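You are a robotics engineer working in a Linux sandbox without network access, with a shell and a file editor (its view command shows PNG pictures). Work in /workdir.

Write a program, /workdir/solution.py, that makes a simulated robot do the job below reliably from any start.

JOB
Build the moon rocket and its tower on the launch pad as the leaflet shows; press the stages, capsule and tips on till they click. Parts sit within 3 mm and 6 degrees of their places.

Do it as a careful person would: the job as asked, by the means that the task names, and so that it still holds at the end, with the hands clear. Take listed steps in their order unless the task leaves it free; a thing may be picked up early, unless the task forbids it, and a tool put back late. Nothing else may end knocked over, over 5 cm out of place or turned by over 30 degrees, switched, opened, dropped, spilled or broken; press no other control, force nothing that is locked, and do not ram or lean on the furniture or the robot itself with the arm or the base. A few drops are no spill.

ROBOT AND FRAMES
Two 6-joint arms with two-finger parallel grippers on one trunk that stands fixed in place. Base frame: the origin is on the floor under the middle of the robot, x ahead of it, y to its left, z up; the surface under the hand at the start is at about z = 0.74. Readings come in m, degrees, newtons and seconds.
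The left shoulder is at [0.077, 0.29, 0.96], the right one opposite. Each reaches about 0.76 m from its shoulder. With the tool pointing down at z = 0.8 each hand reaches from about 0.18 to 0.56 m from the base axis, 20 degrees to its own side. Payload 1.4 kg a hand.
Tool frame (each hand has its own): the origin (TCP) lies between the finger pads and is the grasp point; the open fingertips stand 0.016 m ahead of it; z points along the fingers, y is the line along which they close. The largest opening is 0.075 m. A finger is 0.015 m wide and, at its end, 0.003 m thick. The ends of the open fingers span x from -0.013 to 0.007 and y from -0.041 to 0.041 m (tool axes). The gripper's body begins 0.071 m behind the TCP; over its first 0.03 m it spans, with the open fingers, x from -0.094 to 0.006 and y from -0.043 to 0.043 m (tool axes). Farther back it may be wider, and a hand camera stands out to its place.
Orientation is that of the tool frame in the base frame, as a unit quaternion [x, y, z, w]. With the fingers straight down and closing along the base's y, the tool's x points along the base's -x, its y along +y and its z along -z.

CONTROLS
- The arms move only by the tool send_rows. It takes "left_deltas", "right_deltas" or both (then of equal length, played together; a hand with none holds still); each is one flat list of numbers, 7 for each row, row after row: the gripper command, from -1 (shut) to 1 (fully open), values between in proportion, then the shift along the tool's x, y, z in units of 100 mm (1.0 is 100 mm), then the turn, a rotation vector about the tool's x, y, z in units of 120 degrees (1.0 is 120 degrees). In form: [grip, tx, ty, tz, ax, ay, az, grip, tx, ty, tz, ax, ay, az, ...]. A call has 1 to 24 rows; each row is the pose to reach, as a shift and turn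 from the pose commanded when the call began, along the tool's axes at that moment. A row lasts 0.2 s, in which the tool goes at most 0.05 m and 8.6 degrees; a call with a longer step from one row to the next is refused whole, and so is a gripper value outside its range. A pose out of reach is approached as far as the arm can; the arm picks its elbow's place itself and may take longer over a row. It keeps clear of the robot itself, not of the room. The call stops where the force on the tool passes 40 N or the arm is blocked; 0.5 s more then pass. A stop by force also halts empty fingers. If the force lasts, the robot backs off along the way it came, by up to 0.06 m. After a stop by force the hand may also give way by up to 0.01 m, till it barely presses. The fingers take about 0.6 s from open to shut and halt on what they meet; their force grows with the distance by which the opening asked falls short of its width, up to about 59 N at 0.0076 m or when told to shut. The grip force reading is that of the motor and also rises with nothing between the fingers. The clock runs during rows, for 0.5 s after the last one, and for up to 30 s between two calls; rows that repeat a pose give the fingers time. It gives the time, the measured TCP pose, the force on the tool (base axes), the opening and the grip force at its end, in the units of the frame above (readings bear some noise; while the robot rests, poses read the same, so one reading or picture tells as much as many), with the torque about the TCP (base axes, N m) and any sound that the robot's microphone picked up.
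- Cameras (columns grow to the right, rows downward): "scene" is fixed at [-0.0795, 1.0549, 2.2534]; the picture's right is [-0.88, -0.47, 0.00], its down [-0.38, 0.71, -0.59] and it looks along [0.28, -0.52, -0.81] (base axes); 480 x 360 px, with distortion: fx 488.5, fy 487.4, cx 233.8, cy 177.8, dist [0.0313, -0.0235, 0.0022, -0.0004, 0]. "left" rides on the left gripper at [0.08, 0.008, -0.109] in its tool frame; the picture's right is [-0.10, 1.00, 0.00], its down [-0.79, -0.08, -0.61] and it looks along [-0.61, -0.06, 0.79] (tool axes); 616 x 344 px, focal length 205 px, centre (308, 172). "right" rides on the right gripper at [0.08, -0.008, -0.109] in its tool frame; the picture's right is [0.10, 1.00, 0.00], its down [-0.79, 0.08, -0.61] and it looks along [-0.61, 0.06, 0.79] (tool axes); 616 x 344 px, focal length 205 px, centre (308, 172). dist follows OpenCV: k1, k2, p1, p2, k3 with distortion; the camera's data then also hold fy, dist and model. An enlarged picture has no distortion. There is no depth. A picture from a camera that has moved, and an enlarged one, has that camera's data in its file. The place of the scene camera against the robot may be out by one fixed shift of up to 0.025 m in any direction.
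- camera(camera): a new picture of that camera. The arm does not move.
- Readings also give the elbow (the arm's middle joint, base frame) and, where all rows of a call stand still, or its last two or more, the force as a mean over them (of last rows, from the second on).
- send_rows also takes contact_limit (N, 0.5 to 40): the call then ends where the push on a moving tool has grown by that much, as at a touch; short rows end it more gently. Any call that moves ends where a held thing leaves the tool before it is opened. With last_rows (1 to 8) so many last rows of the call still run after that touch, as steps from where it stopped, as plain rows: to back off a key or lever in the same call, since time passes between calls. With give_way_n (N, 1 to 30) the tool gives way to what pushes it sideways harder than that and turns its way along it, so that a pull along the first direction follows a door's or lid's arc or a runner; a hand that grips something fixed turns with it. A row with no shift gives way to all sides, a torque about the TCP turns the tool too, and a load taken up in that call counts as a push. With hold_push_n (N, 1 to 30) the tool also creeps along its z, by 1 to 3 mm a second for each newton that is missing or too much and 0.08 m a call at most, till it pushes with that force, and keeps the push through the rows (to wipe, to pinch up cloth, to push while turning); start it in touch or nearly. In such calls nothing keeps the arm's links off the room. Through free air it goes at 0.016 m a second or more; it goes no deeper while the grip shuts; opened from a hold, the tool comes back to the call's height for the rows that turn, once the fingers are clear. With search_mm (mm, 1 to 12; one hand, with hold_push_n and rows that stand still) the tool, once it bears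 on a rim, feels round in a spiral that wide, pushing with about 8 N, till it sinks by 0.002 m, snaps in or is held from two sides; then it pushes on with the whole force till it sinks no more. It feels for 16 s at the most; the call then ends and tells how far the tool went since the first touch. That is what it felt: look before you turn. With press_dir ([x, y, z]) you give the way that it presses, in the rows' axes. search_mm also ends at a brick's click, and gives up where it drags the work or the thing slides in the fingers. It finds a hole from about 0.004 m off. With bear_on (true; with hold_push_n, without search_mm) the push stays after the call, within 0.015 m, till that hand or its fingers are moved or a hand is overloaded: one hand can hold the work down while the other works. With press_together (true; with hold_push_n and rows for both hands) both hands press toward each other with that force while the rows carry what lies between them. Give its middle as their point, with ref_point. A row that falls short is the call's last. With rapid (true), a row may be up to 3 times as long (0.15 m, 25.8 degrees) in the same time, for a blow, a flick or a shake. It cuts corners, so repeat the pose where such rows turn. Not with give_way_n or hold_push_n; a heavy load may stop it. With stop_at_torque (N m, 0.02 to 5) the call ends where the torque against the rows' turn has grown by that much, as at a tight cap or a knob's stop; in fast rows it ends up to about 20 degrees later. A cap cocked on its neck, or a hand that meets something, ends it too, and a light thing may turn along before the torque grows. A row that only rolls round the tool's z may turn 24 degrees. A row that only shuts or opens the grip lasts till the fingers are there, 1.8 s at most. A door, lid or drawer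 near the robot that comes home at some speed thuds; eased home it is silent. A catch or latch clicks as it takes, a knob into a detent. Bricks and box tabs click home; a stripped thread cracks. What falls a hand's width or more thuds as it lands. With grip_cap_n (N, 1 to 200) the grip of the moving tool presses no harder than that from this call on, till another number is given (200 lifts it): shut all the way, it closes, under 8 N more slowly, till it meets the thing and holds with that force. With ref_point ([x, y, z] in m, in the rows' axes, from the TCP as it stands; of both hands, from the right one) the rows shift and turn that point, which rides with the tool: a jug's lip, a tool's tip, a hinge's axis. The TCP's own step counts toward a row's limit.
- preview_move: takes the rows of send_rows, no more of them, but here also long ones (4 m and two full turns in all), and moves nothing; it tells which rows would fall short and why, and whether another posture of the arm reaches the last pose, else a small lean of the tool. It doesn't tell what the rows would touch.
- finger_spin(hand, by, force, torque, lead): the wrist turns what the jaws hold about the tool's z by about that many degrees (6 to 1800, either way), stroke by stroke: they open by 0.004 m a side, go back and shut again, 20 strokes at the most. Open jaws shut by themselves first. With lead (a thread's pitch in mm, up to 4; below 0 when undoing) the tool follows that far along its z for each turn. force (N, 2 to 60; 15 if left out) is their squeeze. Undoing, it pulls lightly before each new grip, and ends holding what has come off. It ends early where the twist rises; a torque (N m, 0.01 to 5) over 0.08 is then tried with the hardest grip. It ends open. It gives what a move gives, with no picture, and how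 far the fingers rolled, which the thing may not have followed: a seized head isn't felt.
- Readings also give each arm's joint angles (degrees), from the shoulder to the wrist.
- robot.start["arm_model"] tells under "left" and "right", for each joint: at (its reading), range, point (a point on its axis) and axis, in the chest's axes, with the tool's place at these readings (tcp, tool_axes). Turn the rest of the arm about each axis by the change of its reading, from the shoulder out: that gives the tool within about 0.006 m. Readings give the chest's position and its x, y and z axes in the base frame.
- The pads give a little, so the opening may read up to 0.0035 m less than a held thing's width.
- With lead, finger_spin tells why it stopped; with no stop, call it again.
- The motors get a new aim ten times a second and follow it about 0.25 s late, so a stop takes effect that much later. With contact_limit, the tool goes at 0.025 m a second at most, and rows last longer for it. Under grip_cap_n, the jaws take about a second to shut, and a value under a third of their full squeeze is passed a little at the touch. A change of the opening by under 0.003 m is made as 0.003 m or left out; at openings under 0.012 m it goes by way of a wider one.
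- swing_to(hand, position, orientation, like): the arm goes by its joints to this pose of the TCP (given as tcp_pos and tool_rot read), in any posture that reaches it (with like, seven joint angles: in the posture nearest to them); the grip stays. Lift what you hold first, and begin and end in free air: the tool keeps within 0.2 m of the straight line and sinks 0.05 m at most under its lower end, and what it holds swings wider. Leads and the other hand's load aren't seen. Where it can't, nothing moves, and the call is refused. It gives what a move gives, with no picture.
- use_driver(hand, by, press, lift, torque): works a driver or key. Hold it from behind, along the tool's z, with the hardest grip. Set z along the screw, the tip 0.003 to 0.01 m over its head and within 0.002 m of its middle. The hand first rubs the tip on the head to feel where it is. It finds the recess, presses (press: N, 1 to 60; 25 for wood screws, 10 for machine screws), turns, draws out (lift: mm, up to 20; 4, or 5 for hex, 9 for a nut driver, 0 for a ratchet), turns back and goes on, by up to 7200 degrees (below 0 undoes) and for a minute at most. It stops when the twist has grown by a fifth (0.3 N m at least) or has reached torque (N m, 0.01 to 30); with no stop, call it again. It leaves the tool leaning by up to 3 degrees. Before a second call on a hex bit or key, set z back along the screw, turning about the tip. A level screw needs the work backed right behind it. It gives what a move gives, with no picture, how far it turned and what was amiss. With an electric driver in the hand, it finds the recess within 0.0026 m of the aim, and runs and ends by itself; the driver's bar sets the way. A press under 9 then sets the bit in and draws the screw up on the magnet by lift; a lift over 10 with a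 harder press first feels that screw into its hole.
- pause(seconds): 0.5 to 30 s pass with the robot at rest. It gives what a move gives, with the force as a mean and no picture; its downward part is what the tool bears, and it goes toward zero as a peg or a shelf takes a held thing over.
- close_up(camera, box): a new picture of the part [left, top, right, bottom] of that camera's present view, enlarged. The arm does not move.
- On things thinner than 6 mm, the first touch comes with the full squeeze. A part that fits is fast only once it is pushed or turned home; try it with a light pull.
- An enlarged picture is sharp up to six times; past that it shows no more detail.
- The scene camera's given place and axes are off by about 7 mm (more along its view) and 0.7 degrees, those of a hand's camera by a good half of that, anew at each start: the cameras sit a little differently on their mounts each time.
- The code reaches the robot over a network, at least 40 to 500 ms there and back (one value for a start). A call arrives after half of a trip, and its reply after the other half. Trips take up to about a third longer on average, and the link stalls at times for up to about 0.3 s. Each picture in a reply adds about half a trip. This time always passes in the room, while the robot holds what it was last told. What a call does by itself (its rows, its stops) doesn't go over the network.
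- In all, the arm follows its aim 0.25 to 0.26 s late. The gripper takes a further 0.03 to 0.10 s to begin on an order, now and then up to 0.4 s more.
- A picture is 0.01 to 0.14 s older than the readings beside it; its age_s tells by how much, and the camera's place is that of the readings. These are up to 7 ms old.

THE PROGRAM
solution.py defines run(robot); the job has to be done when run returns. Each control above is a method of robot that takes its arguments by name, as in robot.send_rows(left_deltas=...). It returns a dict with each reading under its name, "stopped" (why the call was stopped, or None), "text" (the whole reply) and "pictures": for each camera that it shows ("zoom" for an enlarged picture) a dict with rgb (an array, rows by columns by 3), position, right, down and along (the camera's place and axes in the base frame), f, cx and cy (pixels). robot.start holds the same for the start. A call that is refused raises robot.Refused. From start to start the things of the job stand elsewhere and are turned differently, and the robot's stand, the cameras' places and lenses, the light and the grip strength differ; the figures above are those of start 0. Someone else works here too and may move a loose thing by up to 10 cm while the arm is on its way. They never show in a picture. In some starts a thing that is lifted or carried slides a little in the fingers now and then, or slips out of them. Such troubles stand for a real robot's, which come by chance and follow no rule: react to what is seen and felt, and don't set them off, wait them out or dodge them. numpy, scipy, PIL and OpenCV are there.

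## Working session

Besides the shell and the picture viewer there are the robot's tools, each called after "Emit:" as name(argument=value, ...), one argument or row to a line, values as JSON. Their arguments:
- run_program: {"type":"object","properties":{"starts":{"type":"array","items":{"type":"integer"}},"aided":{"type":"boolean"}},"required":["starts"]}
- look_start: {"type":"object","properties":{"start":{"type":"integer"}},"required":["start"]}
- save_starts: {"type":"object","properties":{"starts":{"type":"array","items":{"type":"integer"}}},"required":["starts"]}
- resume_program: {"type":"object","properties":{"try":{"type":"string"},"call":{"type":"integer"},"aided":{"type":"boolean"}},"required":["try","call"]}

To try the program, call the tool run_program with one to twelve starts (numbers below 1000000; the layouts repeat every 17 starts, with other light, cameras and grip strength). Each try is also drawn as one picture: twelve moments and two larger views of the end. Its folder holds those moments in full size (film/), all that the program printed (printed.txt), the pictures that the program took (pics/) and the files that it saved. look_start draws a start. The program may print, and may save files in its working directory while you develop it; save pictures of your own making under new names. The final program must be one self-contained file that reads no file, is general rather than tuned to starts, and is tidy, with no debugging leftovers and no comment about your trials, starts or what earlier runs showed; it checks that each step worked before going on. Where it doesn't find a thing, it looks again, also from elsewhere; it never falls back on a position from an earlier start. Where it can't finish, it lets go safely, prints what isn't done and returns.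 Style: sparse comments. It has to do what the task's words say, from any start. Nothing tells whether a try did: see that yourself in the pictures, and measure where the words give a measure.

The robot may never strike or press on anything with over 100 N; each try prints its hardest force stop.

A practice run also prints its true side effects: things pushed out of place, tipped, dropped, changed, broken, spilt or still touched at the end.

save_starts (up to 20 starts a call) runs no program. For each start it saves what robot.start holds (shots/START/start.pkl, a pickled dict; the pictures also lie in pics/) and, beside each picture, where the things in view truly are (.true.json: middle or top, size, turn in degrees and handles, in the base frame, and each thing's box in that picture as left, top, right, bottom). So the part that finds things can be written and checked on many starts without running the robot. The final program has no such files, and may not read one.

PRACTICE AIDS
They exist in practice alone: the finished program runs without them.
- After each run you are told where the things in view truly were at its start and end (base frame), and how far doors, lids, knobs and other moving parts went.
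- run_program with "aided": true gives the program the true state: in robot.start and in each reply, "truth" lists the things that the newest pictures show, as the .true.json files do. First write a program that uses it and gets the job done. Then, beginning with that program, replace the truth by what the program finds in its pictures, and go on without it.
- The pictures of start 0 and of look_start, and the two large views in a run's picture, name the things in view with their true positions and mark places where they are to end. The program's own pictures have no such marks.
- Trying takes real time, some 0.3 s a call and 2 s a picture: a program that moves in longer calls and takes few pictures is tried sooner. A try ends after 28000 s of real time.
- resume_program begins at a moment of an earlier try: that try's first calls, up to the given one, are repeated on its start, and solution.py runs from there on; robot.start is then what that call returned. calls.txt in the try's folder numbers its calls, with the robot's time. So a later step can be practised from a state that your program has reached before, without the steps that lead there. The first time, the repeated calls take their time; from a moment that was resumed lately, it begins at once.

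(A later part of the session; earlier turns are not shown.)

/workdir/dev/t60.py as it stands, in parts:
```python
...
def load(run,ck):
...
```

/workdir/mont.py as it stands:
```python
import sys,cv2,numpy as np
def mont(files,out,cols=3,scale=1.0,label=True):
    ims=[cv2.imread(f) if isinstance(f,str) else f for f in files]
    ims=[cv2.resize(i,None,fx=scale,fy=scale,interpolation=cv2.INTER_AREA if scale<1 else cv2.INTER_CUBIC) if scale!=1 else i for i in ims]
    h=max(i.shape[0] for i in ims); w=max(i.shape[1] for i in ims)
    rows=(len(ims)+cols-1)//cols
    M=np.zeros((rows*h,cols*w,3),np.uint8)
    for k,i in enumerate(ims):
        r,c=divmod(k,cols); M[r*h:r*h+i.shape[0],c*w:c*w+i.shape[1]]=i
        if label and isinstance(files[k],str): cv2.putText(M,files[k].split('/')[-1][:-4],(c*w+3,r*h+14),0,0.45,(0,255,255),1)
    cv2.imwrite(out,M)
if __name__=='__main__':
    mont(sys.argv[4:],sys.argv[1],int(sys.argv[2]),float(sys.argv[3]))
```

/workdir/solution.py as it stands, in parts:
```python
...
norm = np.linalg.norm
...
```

View /workdir/pics/a.png

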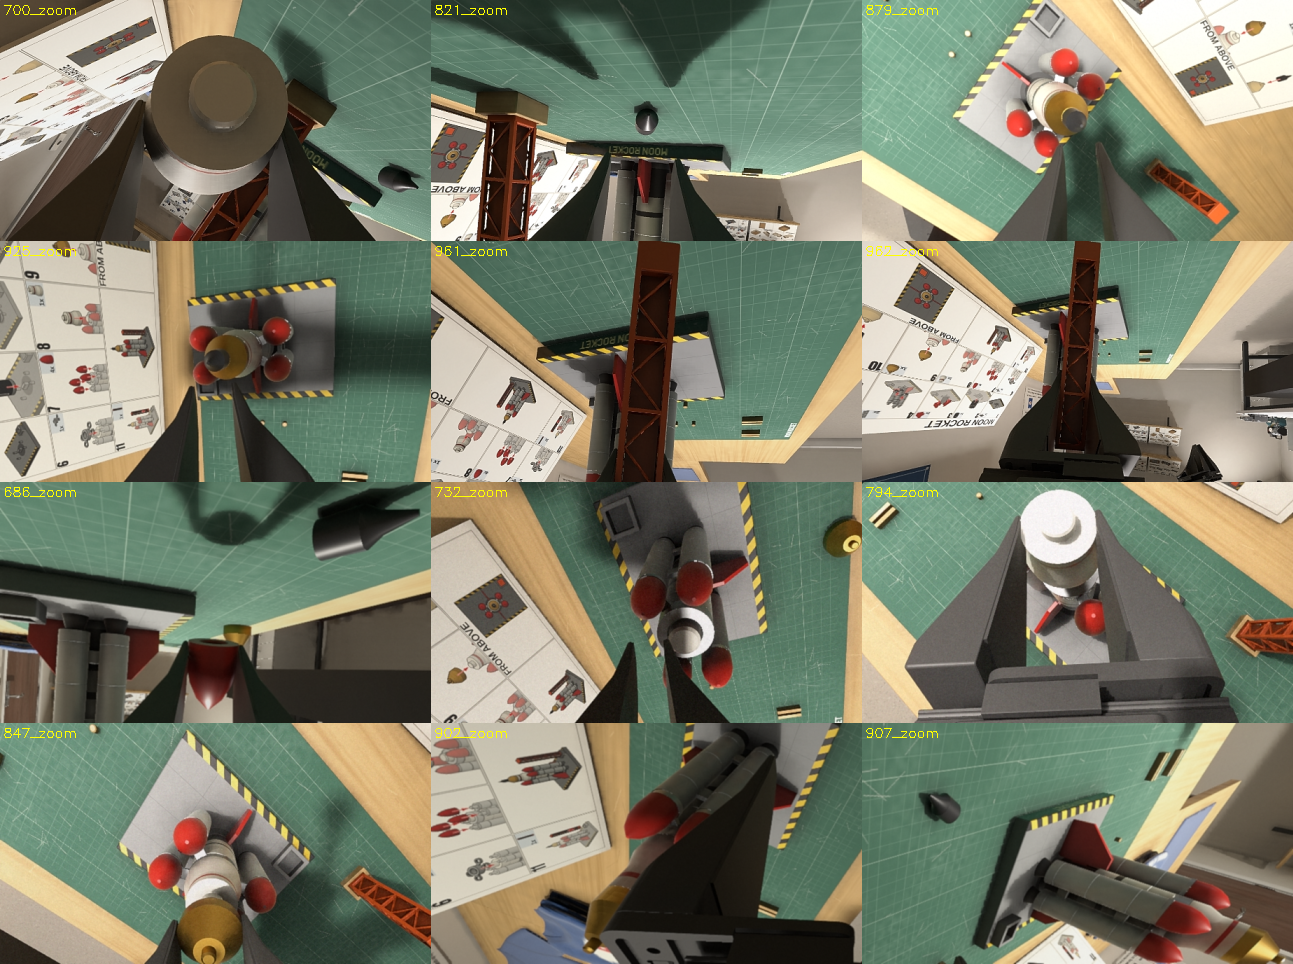

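Emit:
run_program(
  starts=[1012,1013,1014,1015,1016,2017],
)

```text
start 1012: the program ran to its end; ended at 1726 s after 967 calls; force stops 0; side effects: none; picture: runs/051_start1012/film.png
truly, at the start (base frame, m): launch pad middle [0.499, 0.189, 0.764], turned 175.0 degrees; tail unit middle [0.298, 0.194, 0.772], turned 152.0 degrees; tail fin middle [0.353, 0.437, 0.775], turned -88.0 degrees; short booster pair middle [0.42, 0.348, 0.816], turned 162.0 degrees; tail fin middle [0.351, 0.512, 0.775], turned -88.0 degrees; short booster pair middle [0.406, 0.56, 0.816], turned -11.0 degrees; booster yoke middle [0.345, -0.034, 0.755], turned 14.0 degrees; launch tower middle [0.557, 0.008, 0.833], turned -88.0 degrees; first stage middle [0.538, 0.545, 0.77], turned 176.0 degrees; red booster tip middle [0.265, 0.01, 0.751], turned 81.0 degrees; red booster tip middle [0.381, -0.258, 0.751], turned 150.0 degrees; red booster tip middle [0.432, -0.041, 0.759], turned -35.0 degrees; red booster tip middle [0.33, 0.107, 0.759], turned 145.0 degrees; second stage middle [0.503, -0.202, 0.768], turned 163.0 degrees; crew capsule middle [0.61, -0.053, 0.765], turned 97.0 degrees; nose spike middle [0.542, -0.069, 0.755], turned -28.0 degrees
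truly, at the end (base frame, m): launch pad middle [0.499, 0.189, 0.764], turned 175.0 degrees; tail unit middle [0.499, 0.19, 0.79], turned -5.0 degrees; tail fin middle [0.496, 0.154, 0.794], turned 174.0 degrees; short booster pair middle [0.463, 0.193, 0.834], turned 175.0 degrees; tail fin middle [0.502, 0.225, 0.794], turned -4.0 degrees; short booster pair middle [0.535, 0.186, 0.834], turned -5.0 degrees; booster yoke middle [0.499, 0.19, 0.895], turned -5.0 degrees; launch tower middle [0.417, 0.146, 0.851], turned -95.0 degrees; first stage middle [0.499, 0.19, 0.859], turned 1.0 degrees; red booster tip middle [0.465, 0.21, 0.91], turned 174.0 degrees; red booster tip middle [0.462, 0.176, 0.91], turned -142.0 degrees; red booster tip middle [0.534, 0.169, 0.91], turned 169.0 degrees; red booster tip middle [0.537, 0.203, 0.91], turned -158.0 degrees; second stage middle [0.499, 0.19, 0.93], turned 91.0 degrees; crew capsule middle [0.499, 0.19, 0.965], turned 137.0 degrees; nose spike middle [0.499, 0.19, 0.991], turned 17.0 degrees
The rocket and its tower stand on the pad.

start 1013: the program ran to its end; ended at 1381 s after 959 calls; force stops 0; side effects: none; picture: runs/051_start1013/film.png
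truly, at the start (base frame, m): launch pad middle [0.402, 0.106, 0.764], turned -13.0 degrees; tail unit middle [0.282, 0.392, 0.769], turned 9.0 degrees; tail fin middle [0.366, 0.358, 0.775], turned -89.0 degrees; short booster pair middle [0.56, 0.287, 0.816], turned 80.0 degrees; tail fin middle [0.365, 0.433, 0.775], turned -89.0 degrees; short booster pair middle [0.589, 0.403, 0.816], turned -89.0 degrees; booster yoke middle [0.425, -0.088, 0.755], turned -101.0 degrees; launch tower middle [0.559, -0.075, 0.833], turned -89.0 degrees; first stage middle [0.478, 0.481, 0.77], turned 93.0 degrees; red booster tip middle [0.305, -0.066, 0.759], turned 173.0 degrees; red booster tip middle [0.358, -0.279, 0.759], turned 141.0 degrees; red booster tip middle [0.55, -0.285, 0.759], turned -103.0 degrees; red booster tip middle [0.5, -0.117, 0.759], turned -64.0 degrees; second stage middle [0.592, 0.168, 0.768], turned -116.0 degrees; crew capsule middle [0.586, -0.197, 0.765], turned -5.0 degrees; nose spike middle [0.56, 0.017, 0.755], turned 134.0 degrees
truly, at the end (base frame, m): launch pad middle [0.402, 0.106, 0.764], turned -13.0 degrees; tail unit middle [0.402, 0.106, 0.79], turned 167.0 degrees; tail fin middle [0.41, 0.142, 0.794], turned -13.0 degrees; short booster pair middle [0.437, 0.098, 0.834], turned -12.0 degrees; tail fin middle [0.393, 0.071, 0.794], turned 167.0 degrees; short booster pair middle [0.367, 0.114, 0.834], turned 168.0 degrees; booster yoke middle [0.402, 0.106, 0.895], turned -12.0 degrees; launch tower middle [0.489, 0.137, 0.851], turned -13.0 degrees; first stage middle [0.402, 0.106, 0.859], turned 176.0 degrees; red booster tip middle [0.363, 0.098, 0.91], turned -19.0 degrees; red booster tip middle [0.434, 0.082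, 0.91], turned -134.0 degrees; red booster tip middle [0.441, 0.115, 0.91], turned -10.0 degrees; red booster tip middle [0.371, 0.131, 0.91], turned 103.0 degrees; second stage middle [0.402, 0.106, 0.93], turned 70.0 degrees; crew capsule middle [0.402, 0.106, 0.965], turned 23.0 degrees; nose spike middle [0.402, 0.106, 0.991], turned -64.0 degrees
Setback: the first stage has slipped out of the fingers.
Setback: the yoke is not where it was.
The rocket and its tower stand on the pad.

start 1014: the program ran to its end; ended at 1193 s after 850 calls; force stops 0; side effects: none; picture: runs/051_start1014/film.png
truly, at the start (base frame, m): launch pad middle [0.488, 0.153, 0.764], turned -91.0 degrees; tail unit middle [0.336, 0.255, 0.772], turned -133.0 degrees; tail fin middle [0.372, 0.36, 0.775], turned -90.0 degrees; short booster pair middle [0.557, 0.307, 0.816], turned 23.0 degrees; tail fin middle [0.372, 0.435, 0.775], turned -90.0 degrees; short booster pair middle [0.416, 0.512, 0.808], turned 89.0 degrees; booster yoke middle [0.318, 0.04, 0.755], turned -149.0 degrees; launch tower middle [0.562, -0.075, 0.833], turned -90.0 degrees; first stage middle [0.505, 0.484, 0.77], turned -77.0 degrees; red booster tip middle [0.331, -0.087, 0.759], turned -137.0 degrees; red booster tip middle [0.356, -0.147, 0.759], turned 80.0 degrees; red booster tip middle [0.455, -0.282, 0.759], turned -12.0 degrees; red booster tip middle [0.573, -0.142, 0.759], turned 110.0 degrees; second stage middle [0.522, -0.212, 0.768], turned 139.0 degrees; crew capsule middle [0.439, -0.134, 0.765], turned 169.0 degrees; nose spike middle [0.512, -0.094, 0.755], turned 16.0 degrees
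truly, at the end (base frame, m): launch pad middle [0.488, 0.153, 0.764], turned -91.0 degrees; tail unit middle [0.488, 0.153, 0.79], turned -91.0 degrees; tail fin middle [0.524, 0.153, 0.794], turned -92.0 degrees; short booster pair middle [0.487, 0.117, 0.834], turned 89.0 degrees; tail fin middle [0.452, 0.154, 0.794], turned 89.0 degrees; short booster pair middle [0.489, 0.189, 0.834], turned 89.0 degrees; booster yoke middle [0.488, 0.153, 0.895], turned -91.0 degrees; launch tower middle [0.536, 0.074, 0.851], turned -1.0 degrees; first stage middle [0.488, 0.153, 0.859], turned -158.0 degrees; red booster tip middle [0.472, 0.189, 0.91], turned 111.0 degrees; red booster tip middle [0.47, 0.118, 0.91], turned -135.0 degrees; red booster tip middle [0.504, 0.117, 0.91], turned -82.0 degrees; red booster tip middle [0.506, 0.189, 0.91], turned 150.0 degrees; second stage middle [0.488, 0.153, 0.93], turned -140.0 degrees; crew capsule middle [0.488, 0.153, 0.965], turned 165.0 degrees; nose spike middle [0.488, 0.153, 0.991], turned -164.0 degrees
The rocket and its tower stand on the pad.

start 1015: the program ran to its end; ended at 1526 s after 938 calls; force stops 0; side effects: none; picture: runs/051_start1015/film.png
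truly, at the start (base frame, m): launch pad middle [0.492, 0.19, 0.764], turned -7.0 degrees; tail unit middle [0.335, 0.143, 0.769], turned -13.0 degrees; tail fin middle [0.422, 0.46, 0.775], turned -90.0 degrees; short booster pair middle [0.397, 0.424, 0.816], turned -84.0 degrees; tail fin middle [0.422, 0.535, 0.775], turned -90.0 degrees; short booster pair middle [0.618, 0.471, 0.816], turned -46.0 degrees; booster yoke middle [0.351, 0.007, 0.755], turned -165.0 degrees; launch tower middle [0.612, 0.025, 0.833], turned -90.0 degrees; first stage middle [0.592, 0.567, 0.77], turned -8.0 degrees; red booster tip middle [0.629, -0.029, 0.759], turned 92.0 degrees; red booster tip middle [0.631, -0.157, 0.759], turned -58.0 degrees; red booster tip middle [0.503, -0.015, 0.759], turned 71.0 degrees; red booster tip middle [0.5, -0.273, 0.751], turned -125.0 degrees; second stage middle [0.559, 0.035, 0.768], turned -85.0 degrees; crew capsule middle [0.639, 0.11, 0.765], turned 55.0 degrees; nose spike middle [0.431, -0.039, 0.755], turned 112.0 degrees
truly, at the end (base frame, m): launch pad middle [0.492, 0.19, 0.764], turned -7.0 degrees; tail unit middle [0.492, 0.19, 0.79], turned 173.0 degrees; tail fin middle [0.496, 0.226, 0.794], turned -8.0 degrees; short booster pair middle [0.528, 0.186, 0.834], turned 173.0 degrees; tail fin middle [0.487, 0.154, 0.794], turned 173.0 degrees; short booster pair middle [0.456, 0.195, 0.834], turned 173.0 degrees; booster yoke middle [0.492, 0.19, 0.895], turned -7.0 degrees; launch tower middle [0.575, 0.23, 0.851], turned -7.0 degrees; first stage middle [0.492, 0.19, 0.859], turned 29.0 degrees; red booster tip middle [0.459, 0.211, 0.91], turned 126.0 degrees; red booster tip middle [0.525, 0.169, 0.91], turned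 -121.0 degrees; red booster tip middle [0.454, 0.178, 0.91], turned -135.0 degrees; red booster tip middle [0.53, 0.202, 0.91], turned 75.0 degrees; second stage middle [0.492, 0.19, 0.93], turned 73.0 degrees; crew capsule middle [0.492, 0.19, 0.965], turned 74.0 degrees; nose spike middle [0.492, 0.19, 0.991], turned -118.0 degrees
The rocket and its tower stand on the pad.

start 1016: the program ran to its end; ended at 1592 s after 907 calls; force stops 0; side effects: none; picture: runs/051_start1016/film.png
truly, at the start (base frame, m): launch pad middle [0.474, 0.193, 0.763], turned -175.0 degrees; tail unit middle [0.475, 0.348, 0.772], turned -124.0 degrees; tail fin middle [0.48, 0.399, 0.775], turned -90.0 degrees; short booster pair middle [0.566, 0.322, 0.816], turned -17.0 degrees; tail fin middle [0.48, 0.474, 0.775], turned -90.0 degrees; short booster pair middle [0.636, 0.424, 0.816], turned 56.0 degrees; booster yoke middle [0.447, -0.081, 0.755], turned -5.0 degrees; launch tower middle [0.669, -0.036, 0.833], turned -90.0 degrees; first stage middle [0.634, 0.482, 0.77], turned -90.0 degrees; red booster tip middle [0.486, -0.241, 0.759], turned -86.0 degrees; red booster tip middle [0.716, -0.15, 0.759], turned 67.0 degrees; red booster tip middle [0.58, 0.028, 0.759], turned 95.0 degrees; red booster tip middle [0.396, -0.179, 0.753], turned -153.0 degrees; second stage middle [0.43, -0.276, 0.763], turned -66.0 degrees; crew capsule middle [0.707, 0.023, 0.765], turned -11.0 degrees; nose spike middle [0.698, -0.102, 0.755], turned 37.0 degrees
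truly, at the end (base frame, m): launch pad middle [0.474, 0.193, 0.763], turned -175.0 degrees; tail unit middle [0.474, 0.193, 0.789], turned 5.0 degrees; tail fin middle [0.477, 0.156, 0.793], turned -176.0 degrees; short booster pair middle [0.437, 0.189, 0.833], turned -175.0 degrees; tail fin middle [0.471, 0.228, 0.793], turned 5.0 degrees; short booster pair middle [0.509, 0.196, 0.834], turned 5.0 degrees; booster yoke middle [0.472, 0.192, 0.894], turned 5.0 degrees; launch tower middle [0.4, 0.136, 0.849], turned -175.0 degrees; first stage middle [0.473, 0.193, 0.858], turned 88.0 degrees; red booster tip middle [0.435, 0.206, 0.908], turned -148.0 degrees; red booster tip middle [0.438, 0.172, 0.908], turned -46.0 degrees; red booster tip middle [0.506, 0.213, 0.909], turned 116.0 degrees; red booster tip middle [0.51, 0.179, 0.909], turned -123.0 degrees; second stage middle [0.472, 0.193, 0.929], turned 104.0 degrees; crew capsule middle [0.471, 0.193, 0.964], turned -72.0 degrees
The rocket and its tower stand on the pad.

start 2017: the program ran to its end; ended at 1620 s after 879 calls; force stops 0; side effects: none; picture: runs/051_start2017/film.png
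truly, at the start (base frame, m): launch pad middle [0.488, 0.153, 0.764], turned -91.0 degrees; tail unit middle [0.336, 0.255, 0.772], turned -133.0 degrees; tail fin middle [0.372, 0.36, 0.775], turned -90.0 degrees; short booster pair middle [0.557, 0.307, 0.816], turned 23.0 degrees; tail fin middle [0.372, 0.435, 0.775], turned -90.0 degrees; short booster pair middle [0.416, 0.512, 0.808], turned 89.0 degrees; booster yoke middle [0.318, 0.04, 0.755], turned -149.0 degrees; launch tower middle [0.562, -0.075, 0.833], turned -90.0 degrees; first stage middle [0.505, 0.484, 0.77], turned -77.0 degrees; red booster tip middle [0.331, -0.087, 0.759], turned -137.0 degrees; red booster tip middle [0.356, -0.147, 0.759], turned 80.0 degrees; red booster tip middle [0.455, -0.282, 0.759], turned -12.0 degrees; red booster tip middle [0.573, -0.142, 0.759], turned 110.0 degrees; second stage middle [0.522, -0.212, 0.768], turned 139.0 degrees; crew capsule middle [0.439, -0.134, 0.765], turned 169.0 degrees; nose spike middle [0.512, -0.094, 0.755], turned 16.0 degrees
truly, at the end (base frame, m): launch pad middle [0.488, 0.153, 0.764], turned -91.0 degrees; tail unit middle [0.488, 0.153, 0.79], turned -92.0 degrees; tail fin middle [0.525, 0.151, 0.794], turned -93.0 degrees; short booster pair middle [0.487, 0.117, 0.834], turned 89.0 degrees; tail fin middle [0.452, 0.154, 0.794], turned 88.0 degrees; short booster pair middle [0.489, 0.189, 0.834], turned 88.0 degrees; booster yoke middle [0.488, 0.153, 0.895], turned 88.0 degrees; launch tower middle [0.536, 0.074, 0.851], turned -1.0 degrees; first stage middle [0.488, 0.153, 0.859], turned -157.0 degrees; red booster tip middle [0.472, 0.189, 0.91], turned 93.0 degrees; red booster tip middle [0.47, 0.118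, 0.91], turned -130.0 degrees; red booster tip middle [0.504, 0.117, 0.91], turned -84.0 degrees; red booster tip middle [0.506, 0.188, 0.91], turned 129.0 degrees; second stage middle [0.488, 0.153, 0.93], turned -139.0 degrees; crew capsule middle [0.488, 0.153, 0.965], turned 166.0 degrees; nose spike middle [0.488, 0.153, 0.991], turned -166.0 degrees
The rocket and its tower stand on the pad.
```

```bash
cd /workdir/runs; f=$(ls 051_start1016/pics/*zoom.png | sort -t/ -k3 -n | tail -20 | head -12); python3 /workdir/mont.py /workdir/pics/a.png 4 0.52 $f; cd /workdir; cmp solution.py dev/final_v2.py; grep -n -E "#|open\(|print\(|truth|import " solution.py | cut -c1-170
```

```text
6:import copy
7:from contextlib import contextmanager
8:from functools import lru_cache, reduce
9:from itertools import product
11:import cv2
12:import numpy as np
13:from scipy.spatial import ConvexHull
14:from scipy.spatial.transform import Rotation as Rot
15:from scipy.stats import theilslopes
18:# ---- Poses and the arms' kinematics ----
233:# ---- Pictures and the grid on the mat ----
388:# ---- Shapes, and fitting them to edges ----
557:    # Blur draws an edge toward its dark side; weighting by brightness draws it back.
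629:# ---- The kit, in mm ----
742:# ---- The table ----
853:# ---- Finding the parts ----
1119:# ---- Driving an arm ----
1219:            # A stop leaves the robot's aim unknown; it is learnt from how the next moves end.
1364:# ---- Planning holds and ways ----
1675:# ---- Building ----
1745:    # Knowing where things are
1911:    # Moving through the room
1942:    # Handling parts
2115:    # The job
2209:                print('Setback: %s.' % why)
2219:                print(why)
2229:        print('Stopping: %s.' % why)
2233:    print('Not put on: %s.' % ', '.join(undone) if undone else 'The rocket and its tower stand on the pad.')
```

View /workdir/pics/a.png

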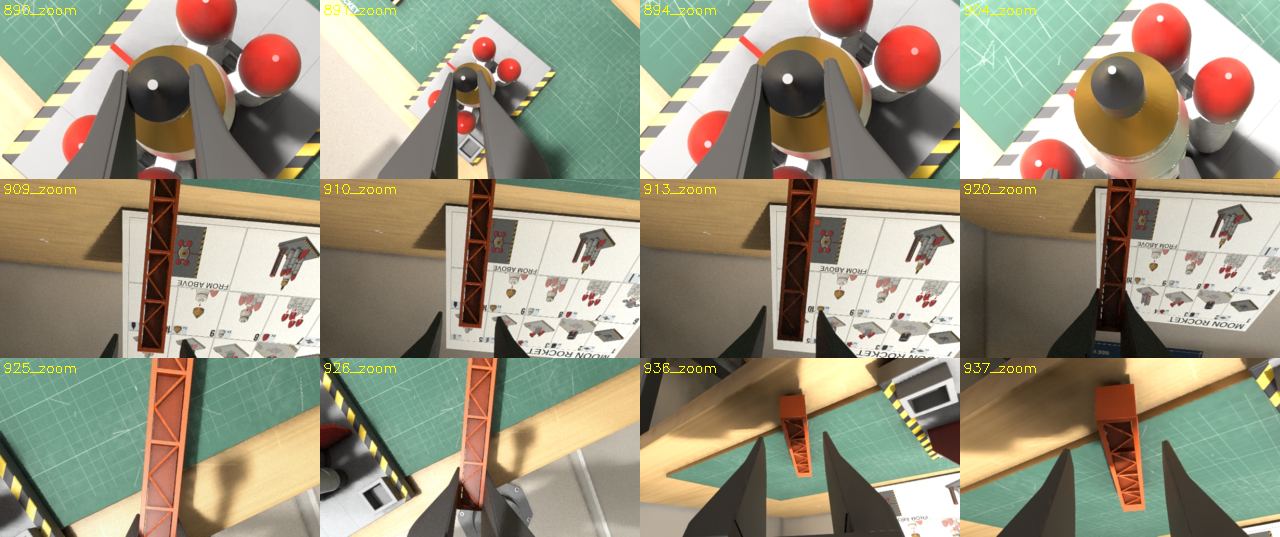

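View /workdir/runs/051_start1013/film.png

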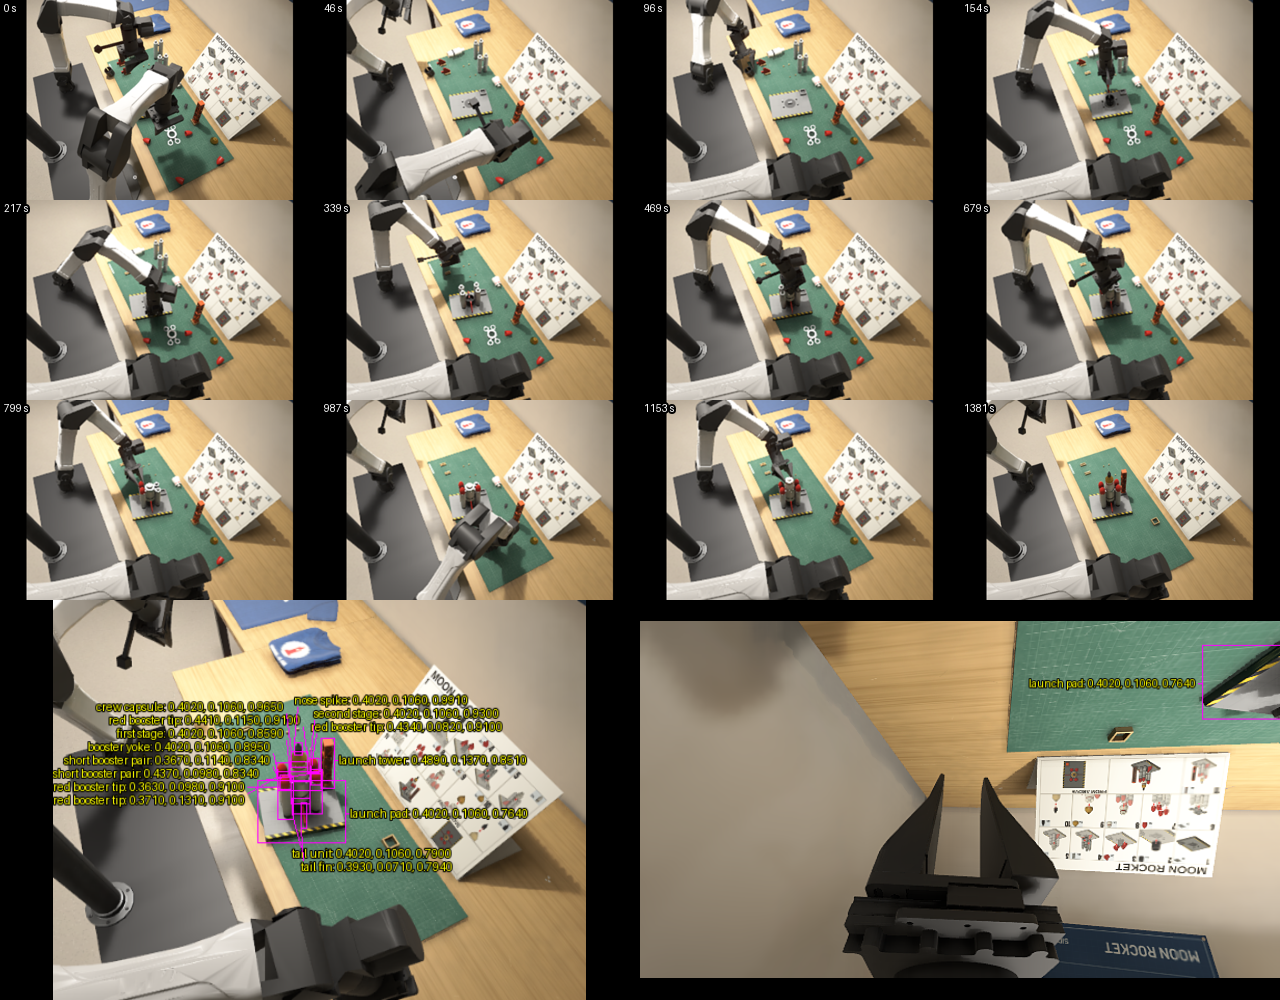

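Emit:
run_program(
  starts=[31007,48123,77250,90314,123456,654321],
)

```text
start 31007: the program ran to its end; ended at 1384 s after 851 calls; force stops 0; side effects: none; picture: runs/052_start31007/film.png
truly, at the start (base frame, m): launch pad middle [0.547, 0.084, 0.764], turned -143.0 degrees; tail unit middle [0.656, 0.251, 0.772], turned -92.0 degrees; tail fin middle [0.422, 0.31, 0.775], turned -90.0 degrees; short booster pair middle [0.375, 0.143, 0.816], turned -55.0 degrees; tail fin middle [0.422, 0.385, 0.775], turned -90.0 degrees; short booster pair middle [0.644, 0.386, 0.816], turned -35.0 degrees; booster yoke middle [0.344, -0.11, 0.754], turned -99.0 degrees; launch tower middle [0.612, -0.125, 0.833], turned -90.0 degrees; first stage middle [0.496, 0.313, 0.77], turned 162.0 degrees; red booster tip middle [0.368, 0.007, 0.759], turned -174.0 degrees; red booster tip middle [0.441, -0.186, 0.759], turned -58.0 degrees; red booster tip middle [0.538, -0.302, 0.759], turned 1.0 degrees; red booster tip middle [0.401, -0.235, 0.759], turned -149.0 degrees; second stage middle [0.622, -0.206, 0.768], turned -8.0 degrees; crew capsule middle [0.558, -0.365, 0.761], turned 113.0 degrees; nose spike middle [0.555, -0.238, 0.755], turned 5.0 degrees
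truly, at the end (base frame, m): launch pad middle [0.547, 0.084, 0.764], turned -143.0 degrees; tail unit middle [0.547, 0.084, 0.79], turned -143.0 degrees; tail fin middle [0.569, 0.056, 0.794], turned -142.0 degrees; short booster pair middle [0.519, 0.062, 0.834], turned -143.0 degrees; tail fin middle [0.525, 0.113, 0.794], turned 37.0 degrees; short booster pair middle [0.576, 0.106, 0.834], turned -143.0 degrees; booster yoke middle [0.547, 0.084, 0.895], turned 37.0 degrees; launch tower middle [0.515, -0.002, 0.851], turned -53.0 degrees; first stage middle [0.547, 0.084, 0.859], turned 120.0 degrees; red booster tip middle [0.586, 0.092, 0.91], turned -118.0 degrees; red booster tip middle [0.529, 0.049, 0.91], turned -136.0 degrees; red booster tip middle [0.508, 0.076, 0.91], turned 166.0 degrees; second stage middle [0.547, 0.084, 0.93], turned -133.0 degrees; crew capsule middle [0.547, 0.084, 0.965], turned -135.0 degrees; nose spike middle [0.547, 0.084, 0.991], turned -164.0 degrees
The rocket and its tower stand on the pad.

start 48123: the program ran to its end; ended at 1386 s after 914 calls; force stops 0; side effects: none; picture: runs/052_start48123/film.png
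truly, at the start (base frame, m): launch pad middle [0.474, 0.193, 0.763], turned -175.0 degrees; tail unit middle [0.475, 0.348, 0.772], turned -124.0 degrees; tail fin middle [0.48, 0.399, 0.775], turned -90.0 degrees; short booster pair middle [0.566, 0.322, 0.816], turned -17.0 degrees; tail fin middle [0.48, 0.474, 0.775], turned -90.0 degrees; short booster pair middle [0.636, 0.424, 0.816], turned 56.0 degrees; booster yoke middle [0.447, -0.081, 0.755], turned -5.0 degrees; launch tower middle [0.669, -0.036, 0.833], turned -90.0 degrees; first stage middle [0.634, 0.482, 0.77], turned -90.0 degrees; red booster tip middle [0.486, -0.241, 0.759], turned -86.0 degrees; red booster tip middle [0.716, -0.149, 0.759], turned 67.0 degrees; red booster tip middle [0.58, 0.029, 0.759], turned 95.0 degrees; red booster tip middle [0.396, -0.178, 0.753], turned -153.0 degrees; second stage middle [0.43, -0.276, 0.763], turned -66.0 degrees; crew capsule middle [0.707, 0.023, 0.765], turned -11.0 degrees; nose spike middle [0.698, -0.102, 0.755], turned 37.0 degrees
truly, at the end (base frame, m): launch pad middle [0.474, 0.193, 0.763], turned -175.0 degrees; tail unit middle [0.474, 0.193, 0.789], turned 5.0 degrees; tail fin middle [0.477, 0.157, 0.793], turned -176.0 degrees; short booster pair middle [0.437, 0.189, 0.833], turned -175.0 degrees; tail fin middle [0.47, 0.229, 0.793], turned 7.0 degrees; short booster pair middle [0.509, 0.196, 0.834], turned 5.0 degrees; booster yoke middle [0.473, 0.193, 0.894], turned 5.0 degrees; launch tower middle [0.4, 0.136, 0.849], turned -175.0 degrees; first stage middle [0.473, 0.193, 0.858], turned 87.0 degrees; red booster tip middle [0.435, 0.206, 0.908], turned -149.0 degrees; red booster tip middle [0.438, 0.173,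 0.908], turned -67.0 degrees; red booster tip middle [0.51, 0.179, 0.909], turned -111.0 degrees; second stage middle [0.472, 0.193, 0.929], turned 105.0 degrees; crew capsule middle [0.471, 0.193, 0.964], turned -62.0 degrees
The rocket and its tower stand on the pad.

start 77250: the program ran to its end; ended at 1143 s after 797 calls; force stops 0; side effects: none; picture: runs/052_start77250/film.png
truly, at the start (base frame, m): launch pad middle [0.48, 0.104, 0.764], turned -90.0 degrees; tail unit middle [0.364, 0.014, 0.772], turned 73.0 degrees; tail fin middle [0.379, 0.363, 0.775], turned -90.0 degrees; short booster pair middle [0.317, 0.294, 0.816], turned -52.0 degrees; tail fin middle [0.379, 0.438, 0.775], turned -90.0 degrees; short booster pair middle [0.596, 0.469, 0.816], turned 175.0 degrees; booster yoke middle [0.347, -0.302, 0.754], turned -45.0 degrees; launch tower middle [0.57, -0.071, 0.833], turned -90.0 degrees; first stage middle [0.379, 0.494, 0.77], turned 56.0 degrees; red booster tip middle [0.279, -0.045, 0.751], turned 144.0 degrees; red booster tip middle [0.437, -0.028, 0.759], turned 114.0 degrees; red booster tip middle [0.457, -0.155, 0.759], turned -95.0 degrees; red booster tip middle [0.569, -0.169, 0.759], turned -38.0 degrees; second stage middle [0.601, 0.124, 0.768], turned 31.0 degrees; crew capsule middle [0.362, -0.184, 0.765], turned -149.0 degrees; nose spike middle [0.455, -0.074, 0.755], turned 2.0 degrees
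truly, at the end (base frame, m): launch pad middle [0.48, 0.104, 0.764], turned -90.0 degrees; tail unit middle [0.48, 0.104, 0.79], turned 90.0 degrees; tail fin middle [0.516, 0.104, 0.794], turned -90.0 degrees; short booster pair middle [0.48, 0.067, 0.834], turned -89.0 degrees; tail fin middle [0.443, 0.103, 0.794], turned 91.0 degrees; short booster pair middle [0.48, 0.14, 0.834], turned 90.0 degrees; booster yoke middle [0.48, 0.104, 0.895], turned 91.0 degrees; launch tower middle [0.53, 0.026, 0.851], turned -90.0 degrees; first stage middle [0.48, 0.104, 0.859], turned 127.0 degrees; red booster tip middle [0.463, 0.067, 0.91], turned -140.0 degrees; red booster tip middle [0.463, 0.14, 0.91], turned 98.0 degrees; red booster tip middle [0.497, 0.14, 0.91], turned 54.0 degrees; red booster tip middle [0.497, 0.068, 0.91], turned -106.0 degrees; second stage middle [0.48, 0.104, 0.93], turned 115.0 degrees; crew capsule middle [0.48, 0.104, 0.965], turned -118.0 degrees; nose spike middle [0.48, 0.104, 0.991], turned -114.0 degrees
The rocket and its tower stand on the pad.

start 90314: the program ran to its end; ended at 1481 s after 859 calls; force stops 0; side effects: none; picture: runs/052_start90314/film.png
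truly, at the start (base frame, m): launch pad middle [0.402, 0.106, 0.764], turned -13.0 degrees; tail unit middle [0.282, 0.392, 0.769], turned 9.0 degrees; tail fin middle [0.366, 0.358, 0.775], turned -90.0 degrees; short booster pair middle [0.56, 0.287, 0.816], turned 79.0 degrees; tail fin middle [0.365, 0.433, 0.775], turned -90.0 degrees; short booster pair middle [0.589, 0.403, 0.816], turned -89.0 degrees; booster yoke middle [0.425, -0.088, 0.755], turned -101.0 degrees; launch tower middle [0.559, -0.075, 0.833], turned -90.0 degrees; first stage middle [0.478, 0.481, 0.77], turned 93.0 degrees; red booster tip middle [0.305, -0.066, 0.759], turned 173.0 degrees; red booster tip middle [0.357, -0.279, 0.759], turned 141.0 degrees; red booster tip middle [0.55, -0.286, 0.759], turned -103.0 degrees; red booster tip middle [0.5, -0.118, 0.759], turned -64.0 degrees; second stage middle [0.592, 0.168, 0.768], turned -116.0 degrees; crew capsule middle [0.585, -0.197, 0.765], turned -5.0 degrees; nose spike middle [0.56, 0.017, 0.755], turned 134.0 degrees
truly, at the end (base frame, m): launch pad middle [0.402, 0.106, 0.764], turned -13.0 degrees; tail unit middle [0.402, 0.106, 0.79], turned 167.0 degrees; tail fin middle [0.41, 0.141, 0.794], turned -13.0 degrees; short booster pair middle [0.437, 0.098, 0.834], turned -13.0 degrees; tail fin middle [0.394, 0.071, 0.794], turned 168.0 degrees; short booster pair middle [0.367, 0.114, 0.834], turned 167.0 degrees; booster yoke middle [0.402, 0.106, 0.895], turned -13.0 degrees; launch tower middle [0.49, 0.137, 0.851], turned -14.0 degrees; first stage middle [0.402, 0.106, 0.859], turned 12.0 degrees; red booster tip middle [0.363, 0.098, 0.91], turned -40.0 degrees; red booster tip middle [0.434, 0.082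, 0.91], turned -141.0 degrees; red booster tip middle [0.441, 0.115, 0.91], turned -10.0 degrees; red booster tip middle [0.371, 0.131, 0.91], turned 89.0 degrees; second stage middle [0.402, 0.106, 0.93], turned 80.0 degrees; crew capsule middle [0.402, 0.106, 0.965], turned 25.0 degrees; nose spike middle [0.402, 0.106, 0.991], turned -64.0 degrees
The rocket and its tower stand on the pad.

start 123456: the program ran to its end; ended at 1154 s after 814 calls; force stops 0; side effects: none; picture: runs/052_start123456/film.png
truly, at the start (base frame, m): launch pad middle [0.48, 0.104, 0.764], turned -90.0 degrees; tail unit middle [0.364, 0.014, 0.772], turned 73.0 degrees; tail fin middle [0.379, 0.363, 0.775], turned -90.0 degrees; short booster pair middle [0.317, 0.294, 0.816], turned -52.0 degrees; tail fin middle [0.379, 0.438, 0.775], turned -90.0 degrees; short booster pair middle [0.596, 0.469, 0.816], turned 175.0 degrees; booster yoke middle [0.347, -0.302, 0.754], turned -45.0 degrees; launch tower middle [0.57, -0.071, 0.833], turned -90.0 degrees; first stage middle [0.379, 0.494, 0.77], turned 56.0 degrees; red booster tip middle [0.279, -0.045, 0.751], turned 144.0 degrees; red booster tip middle [0.437, -0.028, 0.759], turned 118.0 degrees; red booster tip middle [0.457, -0.155, 0.759], turned -94.0 degrees; red booster tip middle [0.569, -0.169, 0.759], turned -39.0 degrees; second stage middle [0.601, 0.124, 0.768], turned 31.0 degrees; crew capsule middle [0.362, -0.184, 0.765], turned -149.0 degrees; nose spike middle [0.455, -0.074, 0.755], turned 2.0 degrees
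truly, at the end (base frame, m): launch pad middle [0.48, 0.104, 0.764], turned -90.0 degrees; tail unit middle [0.48, 0.104, 0.79], turned 90.0 degrees; tail fin middle [0.516, 0.105, 0.794], turned -88.0 degrees; short booster pair middle [0.48, 0.068, 0.834], turned -90.0 degrees; tail fin middle [0.443, 0.104, 0.794], turned 90.0 degrees; short booster pair middle [0.48, 0.14, 0.834], turned 90.0 degrees; booster yoke middle [0.48, 0.104, 0.895], turned 90.0 degrees; launch tower middle [0.53, 0.026, 0.851], turned -90.0 degrees; first stage middle [0.48, 0.104, 0.859], turned 113.0 degrees; red booster tip middle [0.463, 0.067, 0.91], turned -156.0 degrees; red booster tip middle [0.463, 0.14, 0.91], turned 98.0 degrees; red booster tip middle [0.497, 0.14, 0.91], turned 50.0 degrees; red booster tip middle [0.497, 0.068, 0.91], turned -111.0 degrees; second stage middle [0.48, 0.104, 0.93], turned 100.0 degrees; crew capsule middle [0.48, 0.104, 0.965], turned -103.0 degrees; nose spike middle [0.48, 0.104, 0.991], turned -98.0 degrees
The rocket and its tower stand on the pad.

start 654321: the program ran to its end; ended at 1504 s after 887 calls; force stops 0; side effects: none; picture: runs/052_start654321/film.png
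truly, at the start (base frame, m): launch pad middle [0.484, 0.076, 0.764], turned -3.0 degrees; tail unit middle [0.601, 0.202, 0.772], turned -107.0 degrees; tail fin middle [0.372, 0.31, 0.775], turned -90.0 degrees; short booster pair middle [0.331, 0.105, 0.816], turned 34.0 degrees; tail fin middle [0.372, 0.385, 0.775], turned -90.0 degrees; short booster pair middle [0.576, 0.416, 0.816], turned -114.0 degrees; booster yoke middle [0.315, -0.104, 0.755], turned -56.0 degrees; launch tower middle [0.562, -0.125, 0.833], turned -90.0 degrees; first stage middle [0.362, 0.461, 0.768], turned 92.0 degrees; red booster tip middle [0.425, -0.318, 0.759], turned -35.0 degrees; red booster tip middle [0.464, -0.332, 0.759], turned -131.0 degrees; red booster tip middle [0.268, 0.0, 0.751], turned -166.0 degrees; red booster tip middle [0.613, -0.045, 0.759], turned -119.0 degrees; second stage middle [0.335, -0.29, 0.768], turned -78.0 degrees; crew capsule middle [0.559, -0.242, 0.765], turned 42.0 degrees; nose spike middle [0.517, -0.05, 0.755], turned -14.0 degrees
truly, at the end (base frame, m): launch pad middle [0.484, 0.076, 0.764], turned -3.0 degrees; tail unit middle [0.484, 0.076, 0.79], turned 177.0 degrees; tail fin middle [0.485, 0.113, 0.794], turned -3.0 degrees; short booster pair middle [0.52, 0.074, 0.834], turned -3.0 degrees; tail fin middle [0.482, 0.04, 0.794], turned 178.0 degrees; short booster pair middle [0.448, 0.078, 0.834], turned 177.0 degrees; booster yoke middle [0.484, 0.077, 0.895], turned -3.0 degrees; launch tower middle [0.564, 0.123, 0.851], turned 88.0 degrees; first stage middle [0.484, 0.076, 0.859], turned 77.0 degrees; red booster tip middle [0.521, 0.091, 0.91], turned 98.0 degrees; red booster tip middle [0.519, 0.057,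 0.91], turned -8.0 degrees; red booster tip middle [0.449, 0.095, 0.91], turned -113.0 degrees; red booster tip middle [0.447, 0.061, 0.91], turned 141.0 degrees; second stage middle [0.484, 0.076, 0.93], turned -53.0 degrees; crew capsule middle [0.484, 0.076, 0.965], turned 24.0 degrees; nose spike middle [0.484, 0.076, 0.991], turned 169.0 degrees
Setback: there is no free way for the right hand.
Setback: the spike is not where it was.
The rocket and its tower stand on the pad.
```

```bash
cd /workdir/runs; python3 - <<'E' > /tmp/files.txt
import glob,json,os,numpy as np
for r,c in (('052_start31007',(0.547,0.084,0.94)),('052_start48123',(0.472,0.193,0.94))):
    out=[]
    for f in sorted(glob.glob(r+'/pics/*zoom.json'),key=lambda f:int(os.path.basename(f).split('_')[0])):
        j=json.load(open(f)); d=np.array(c)-j['position']; z=d@j['along']
        if z<=0: continue
        u=j['f']*(d@j['right'])/z+j['cx']; v=j['f']*(d@j['down'])/z+j['cy']; w=j['f']*0.02/z
        if w<u<616-w and 0.3*w<v<344-0.3*w: out.append(f[:-4]+'png')
    print(*out[-6:])
E
python3 /workdir/mont.py /workdir/pics/a.png 3 0.62 $(cat /tmp/files.txt)
```

```text
(no output)
```

View /workdir/pics/a.png

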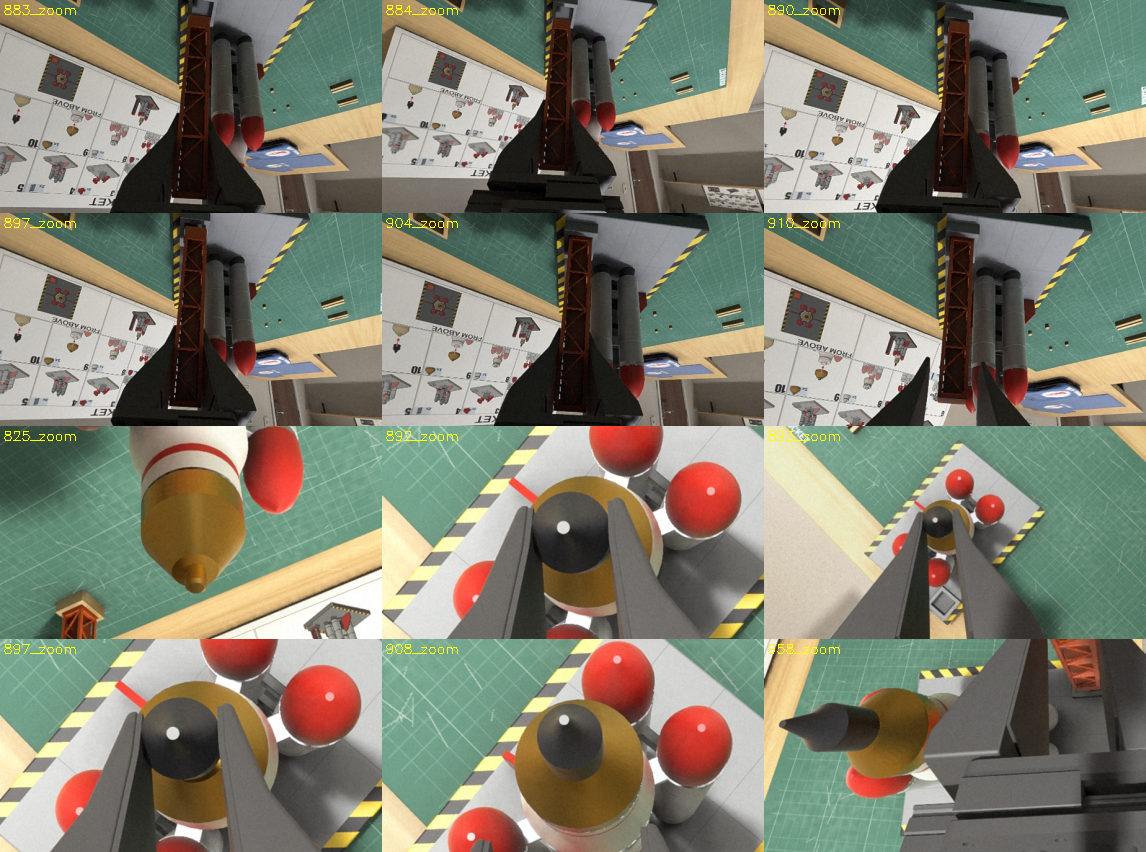

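```bash
cd /workdir/runs; python3 - <<'E' > /tmp/files.txt
import glob,json,os,numpy as np
out=[]
for f in sorted(glob.glob('052_start31007/pics/*zoom.json'),key=lambda f:int(os.path.basename(f).split('_')[0])):
    j=json.load(open(f)); d=np.array((0.565,0.119,0.91))-j['position']; z=d@j['along']
    if z<=0 or -d[2]/np.linalg.norm(d)<0.6: continue
    u=j['f']*(d@j['right'])/z+j['cx']; v=j['f']*(d@j['down'])/z+j['cy']
    if 30<u<586 and 20<v<324: out.append(f[:-4]+'png')
print(*out[-6:])
E
python3 /workdir/mont.py /workdir/pics/a.png 3 0.62 $(cat /tmp/files.txt); cmp /workdir/solution.py 052_start31007/solution.py && cmp /workdir/solution.py 049_start1000/solution.py && echo same; cat 049_*/printed.txt 05[0-2]_*/printed.txt | sort | uniq -c; head -5 /workdir/solution.py
```

```text
same
      1 Setback: the booster tip cannot be set down as it sits in the fingers.
      2 Setback: the booster tip is not where it was.
      1 Setback: the first stage has slipped out of the fingers.
      1 Setback: the left hand did not get there.
      3 Setback: the spike has not clicked.
      1 Setback: the spike has slipped out of the fingers.
      1 Setback: the spike is not where it was.
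      1 Setback: the yoke is not where it was.
      2 Setback: there is no free way for the right hand.
     24 The rocket and its tower stand on the pad.
"""Builds the moon rocket and its tower on the launch pad.

The hand cameras are calibrated on the mat's grid and the parts are found by fitting their outlines. Each part is taken
to its seat, by way of a free spot on the mat where one hold does not reach, pressed on till it clicks, and checked.
"""
```

View /workdir/pics/a.png

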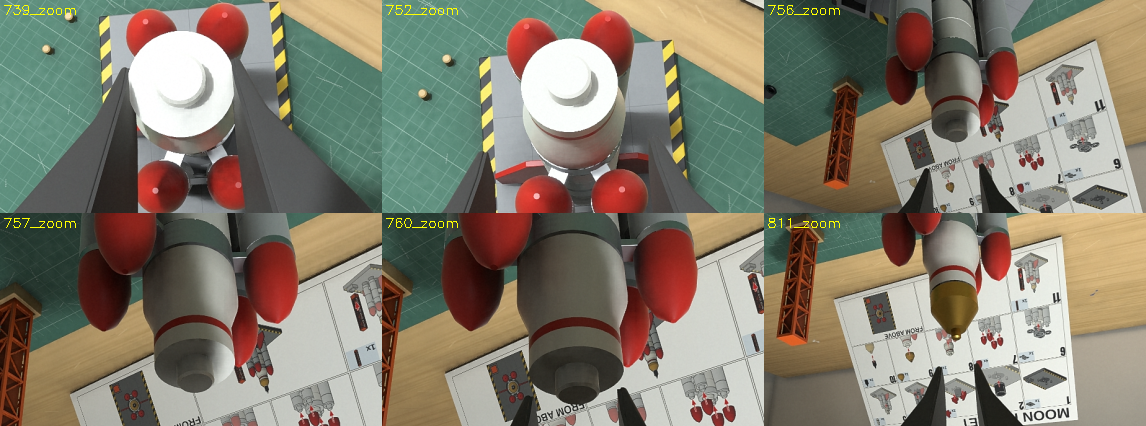

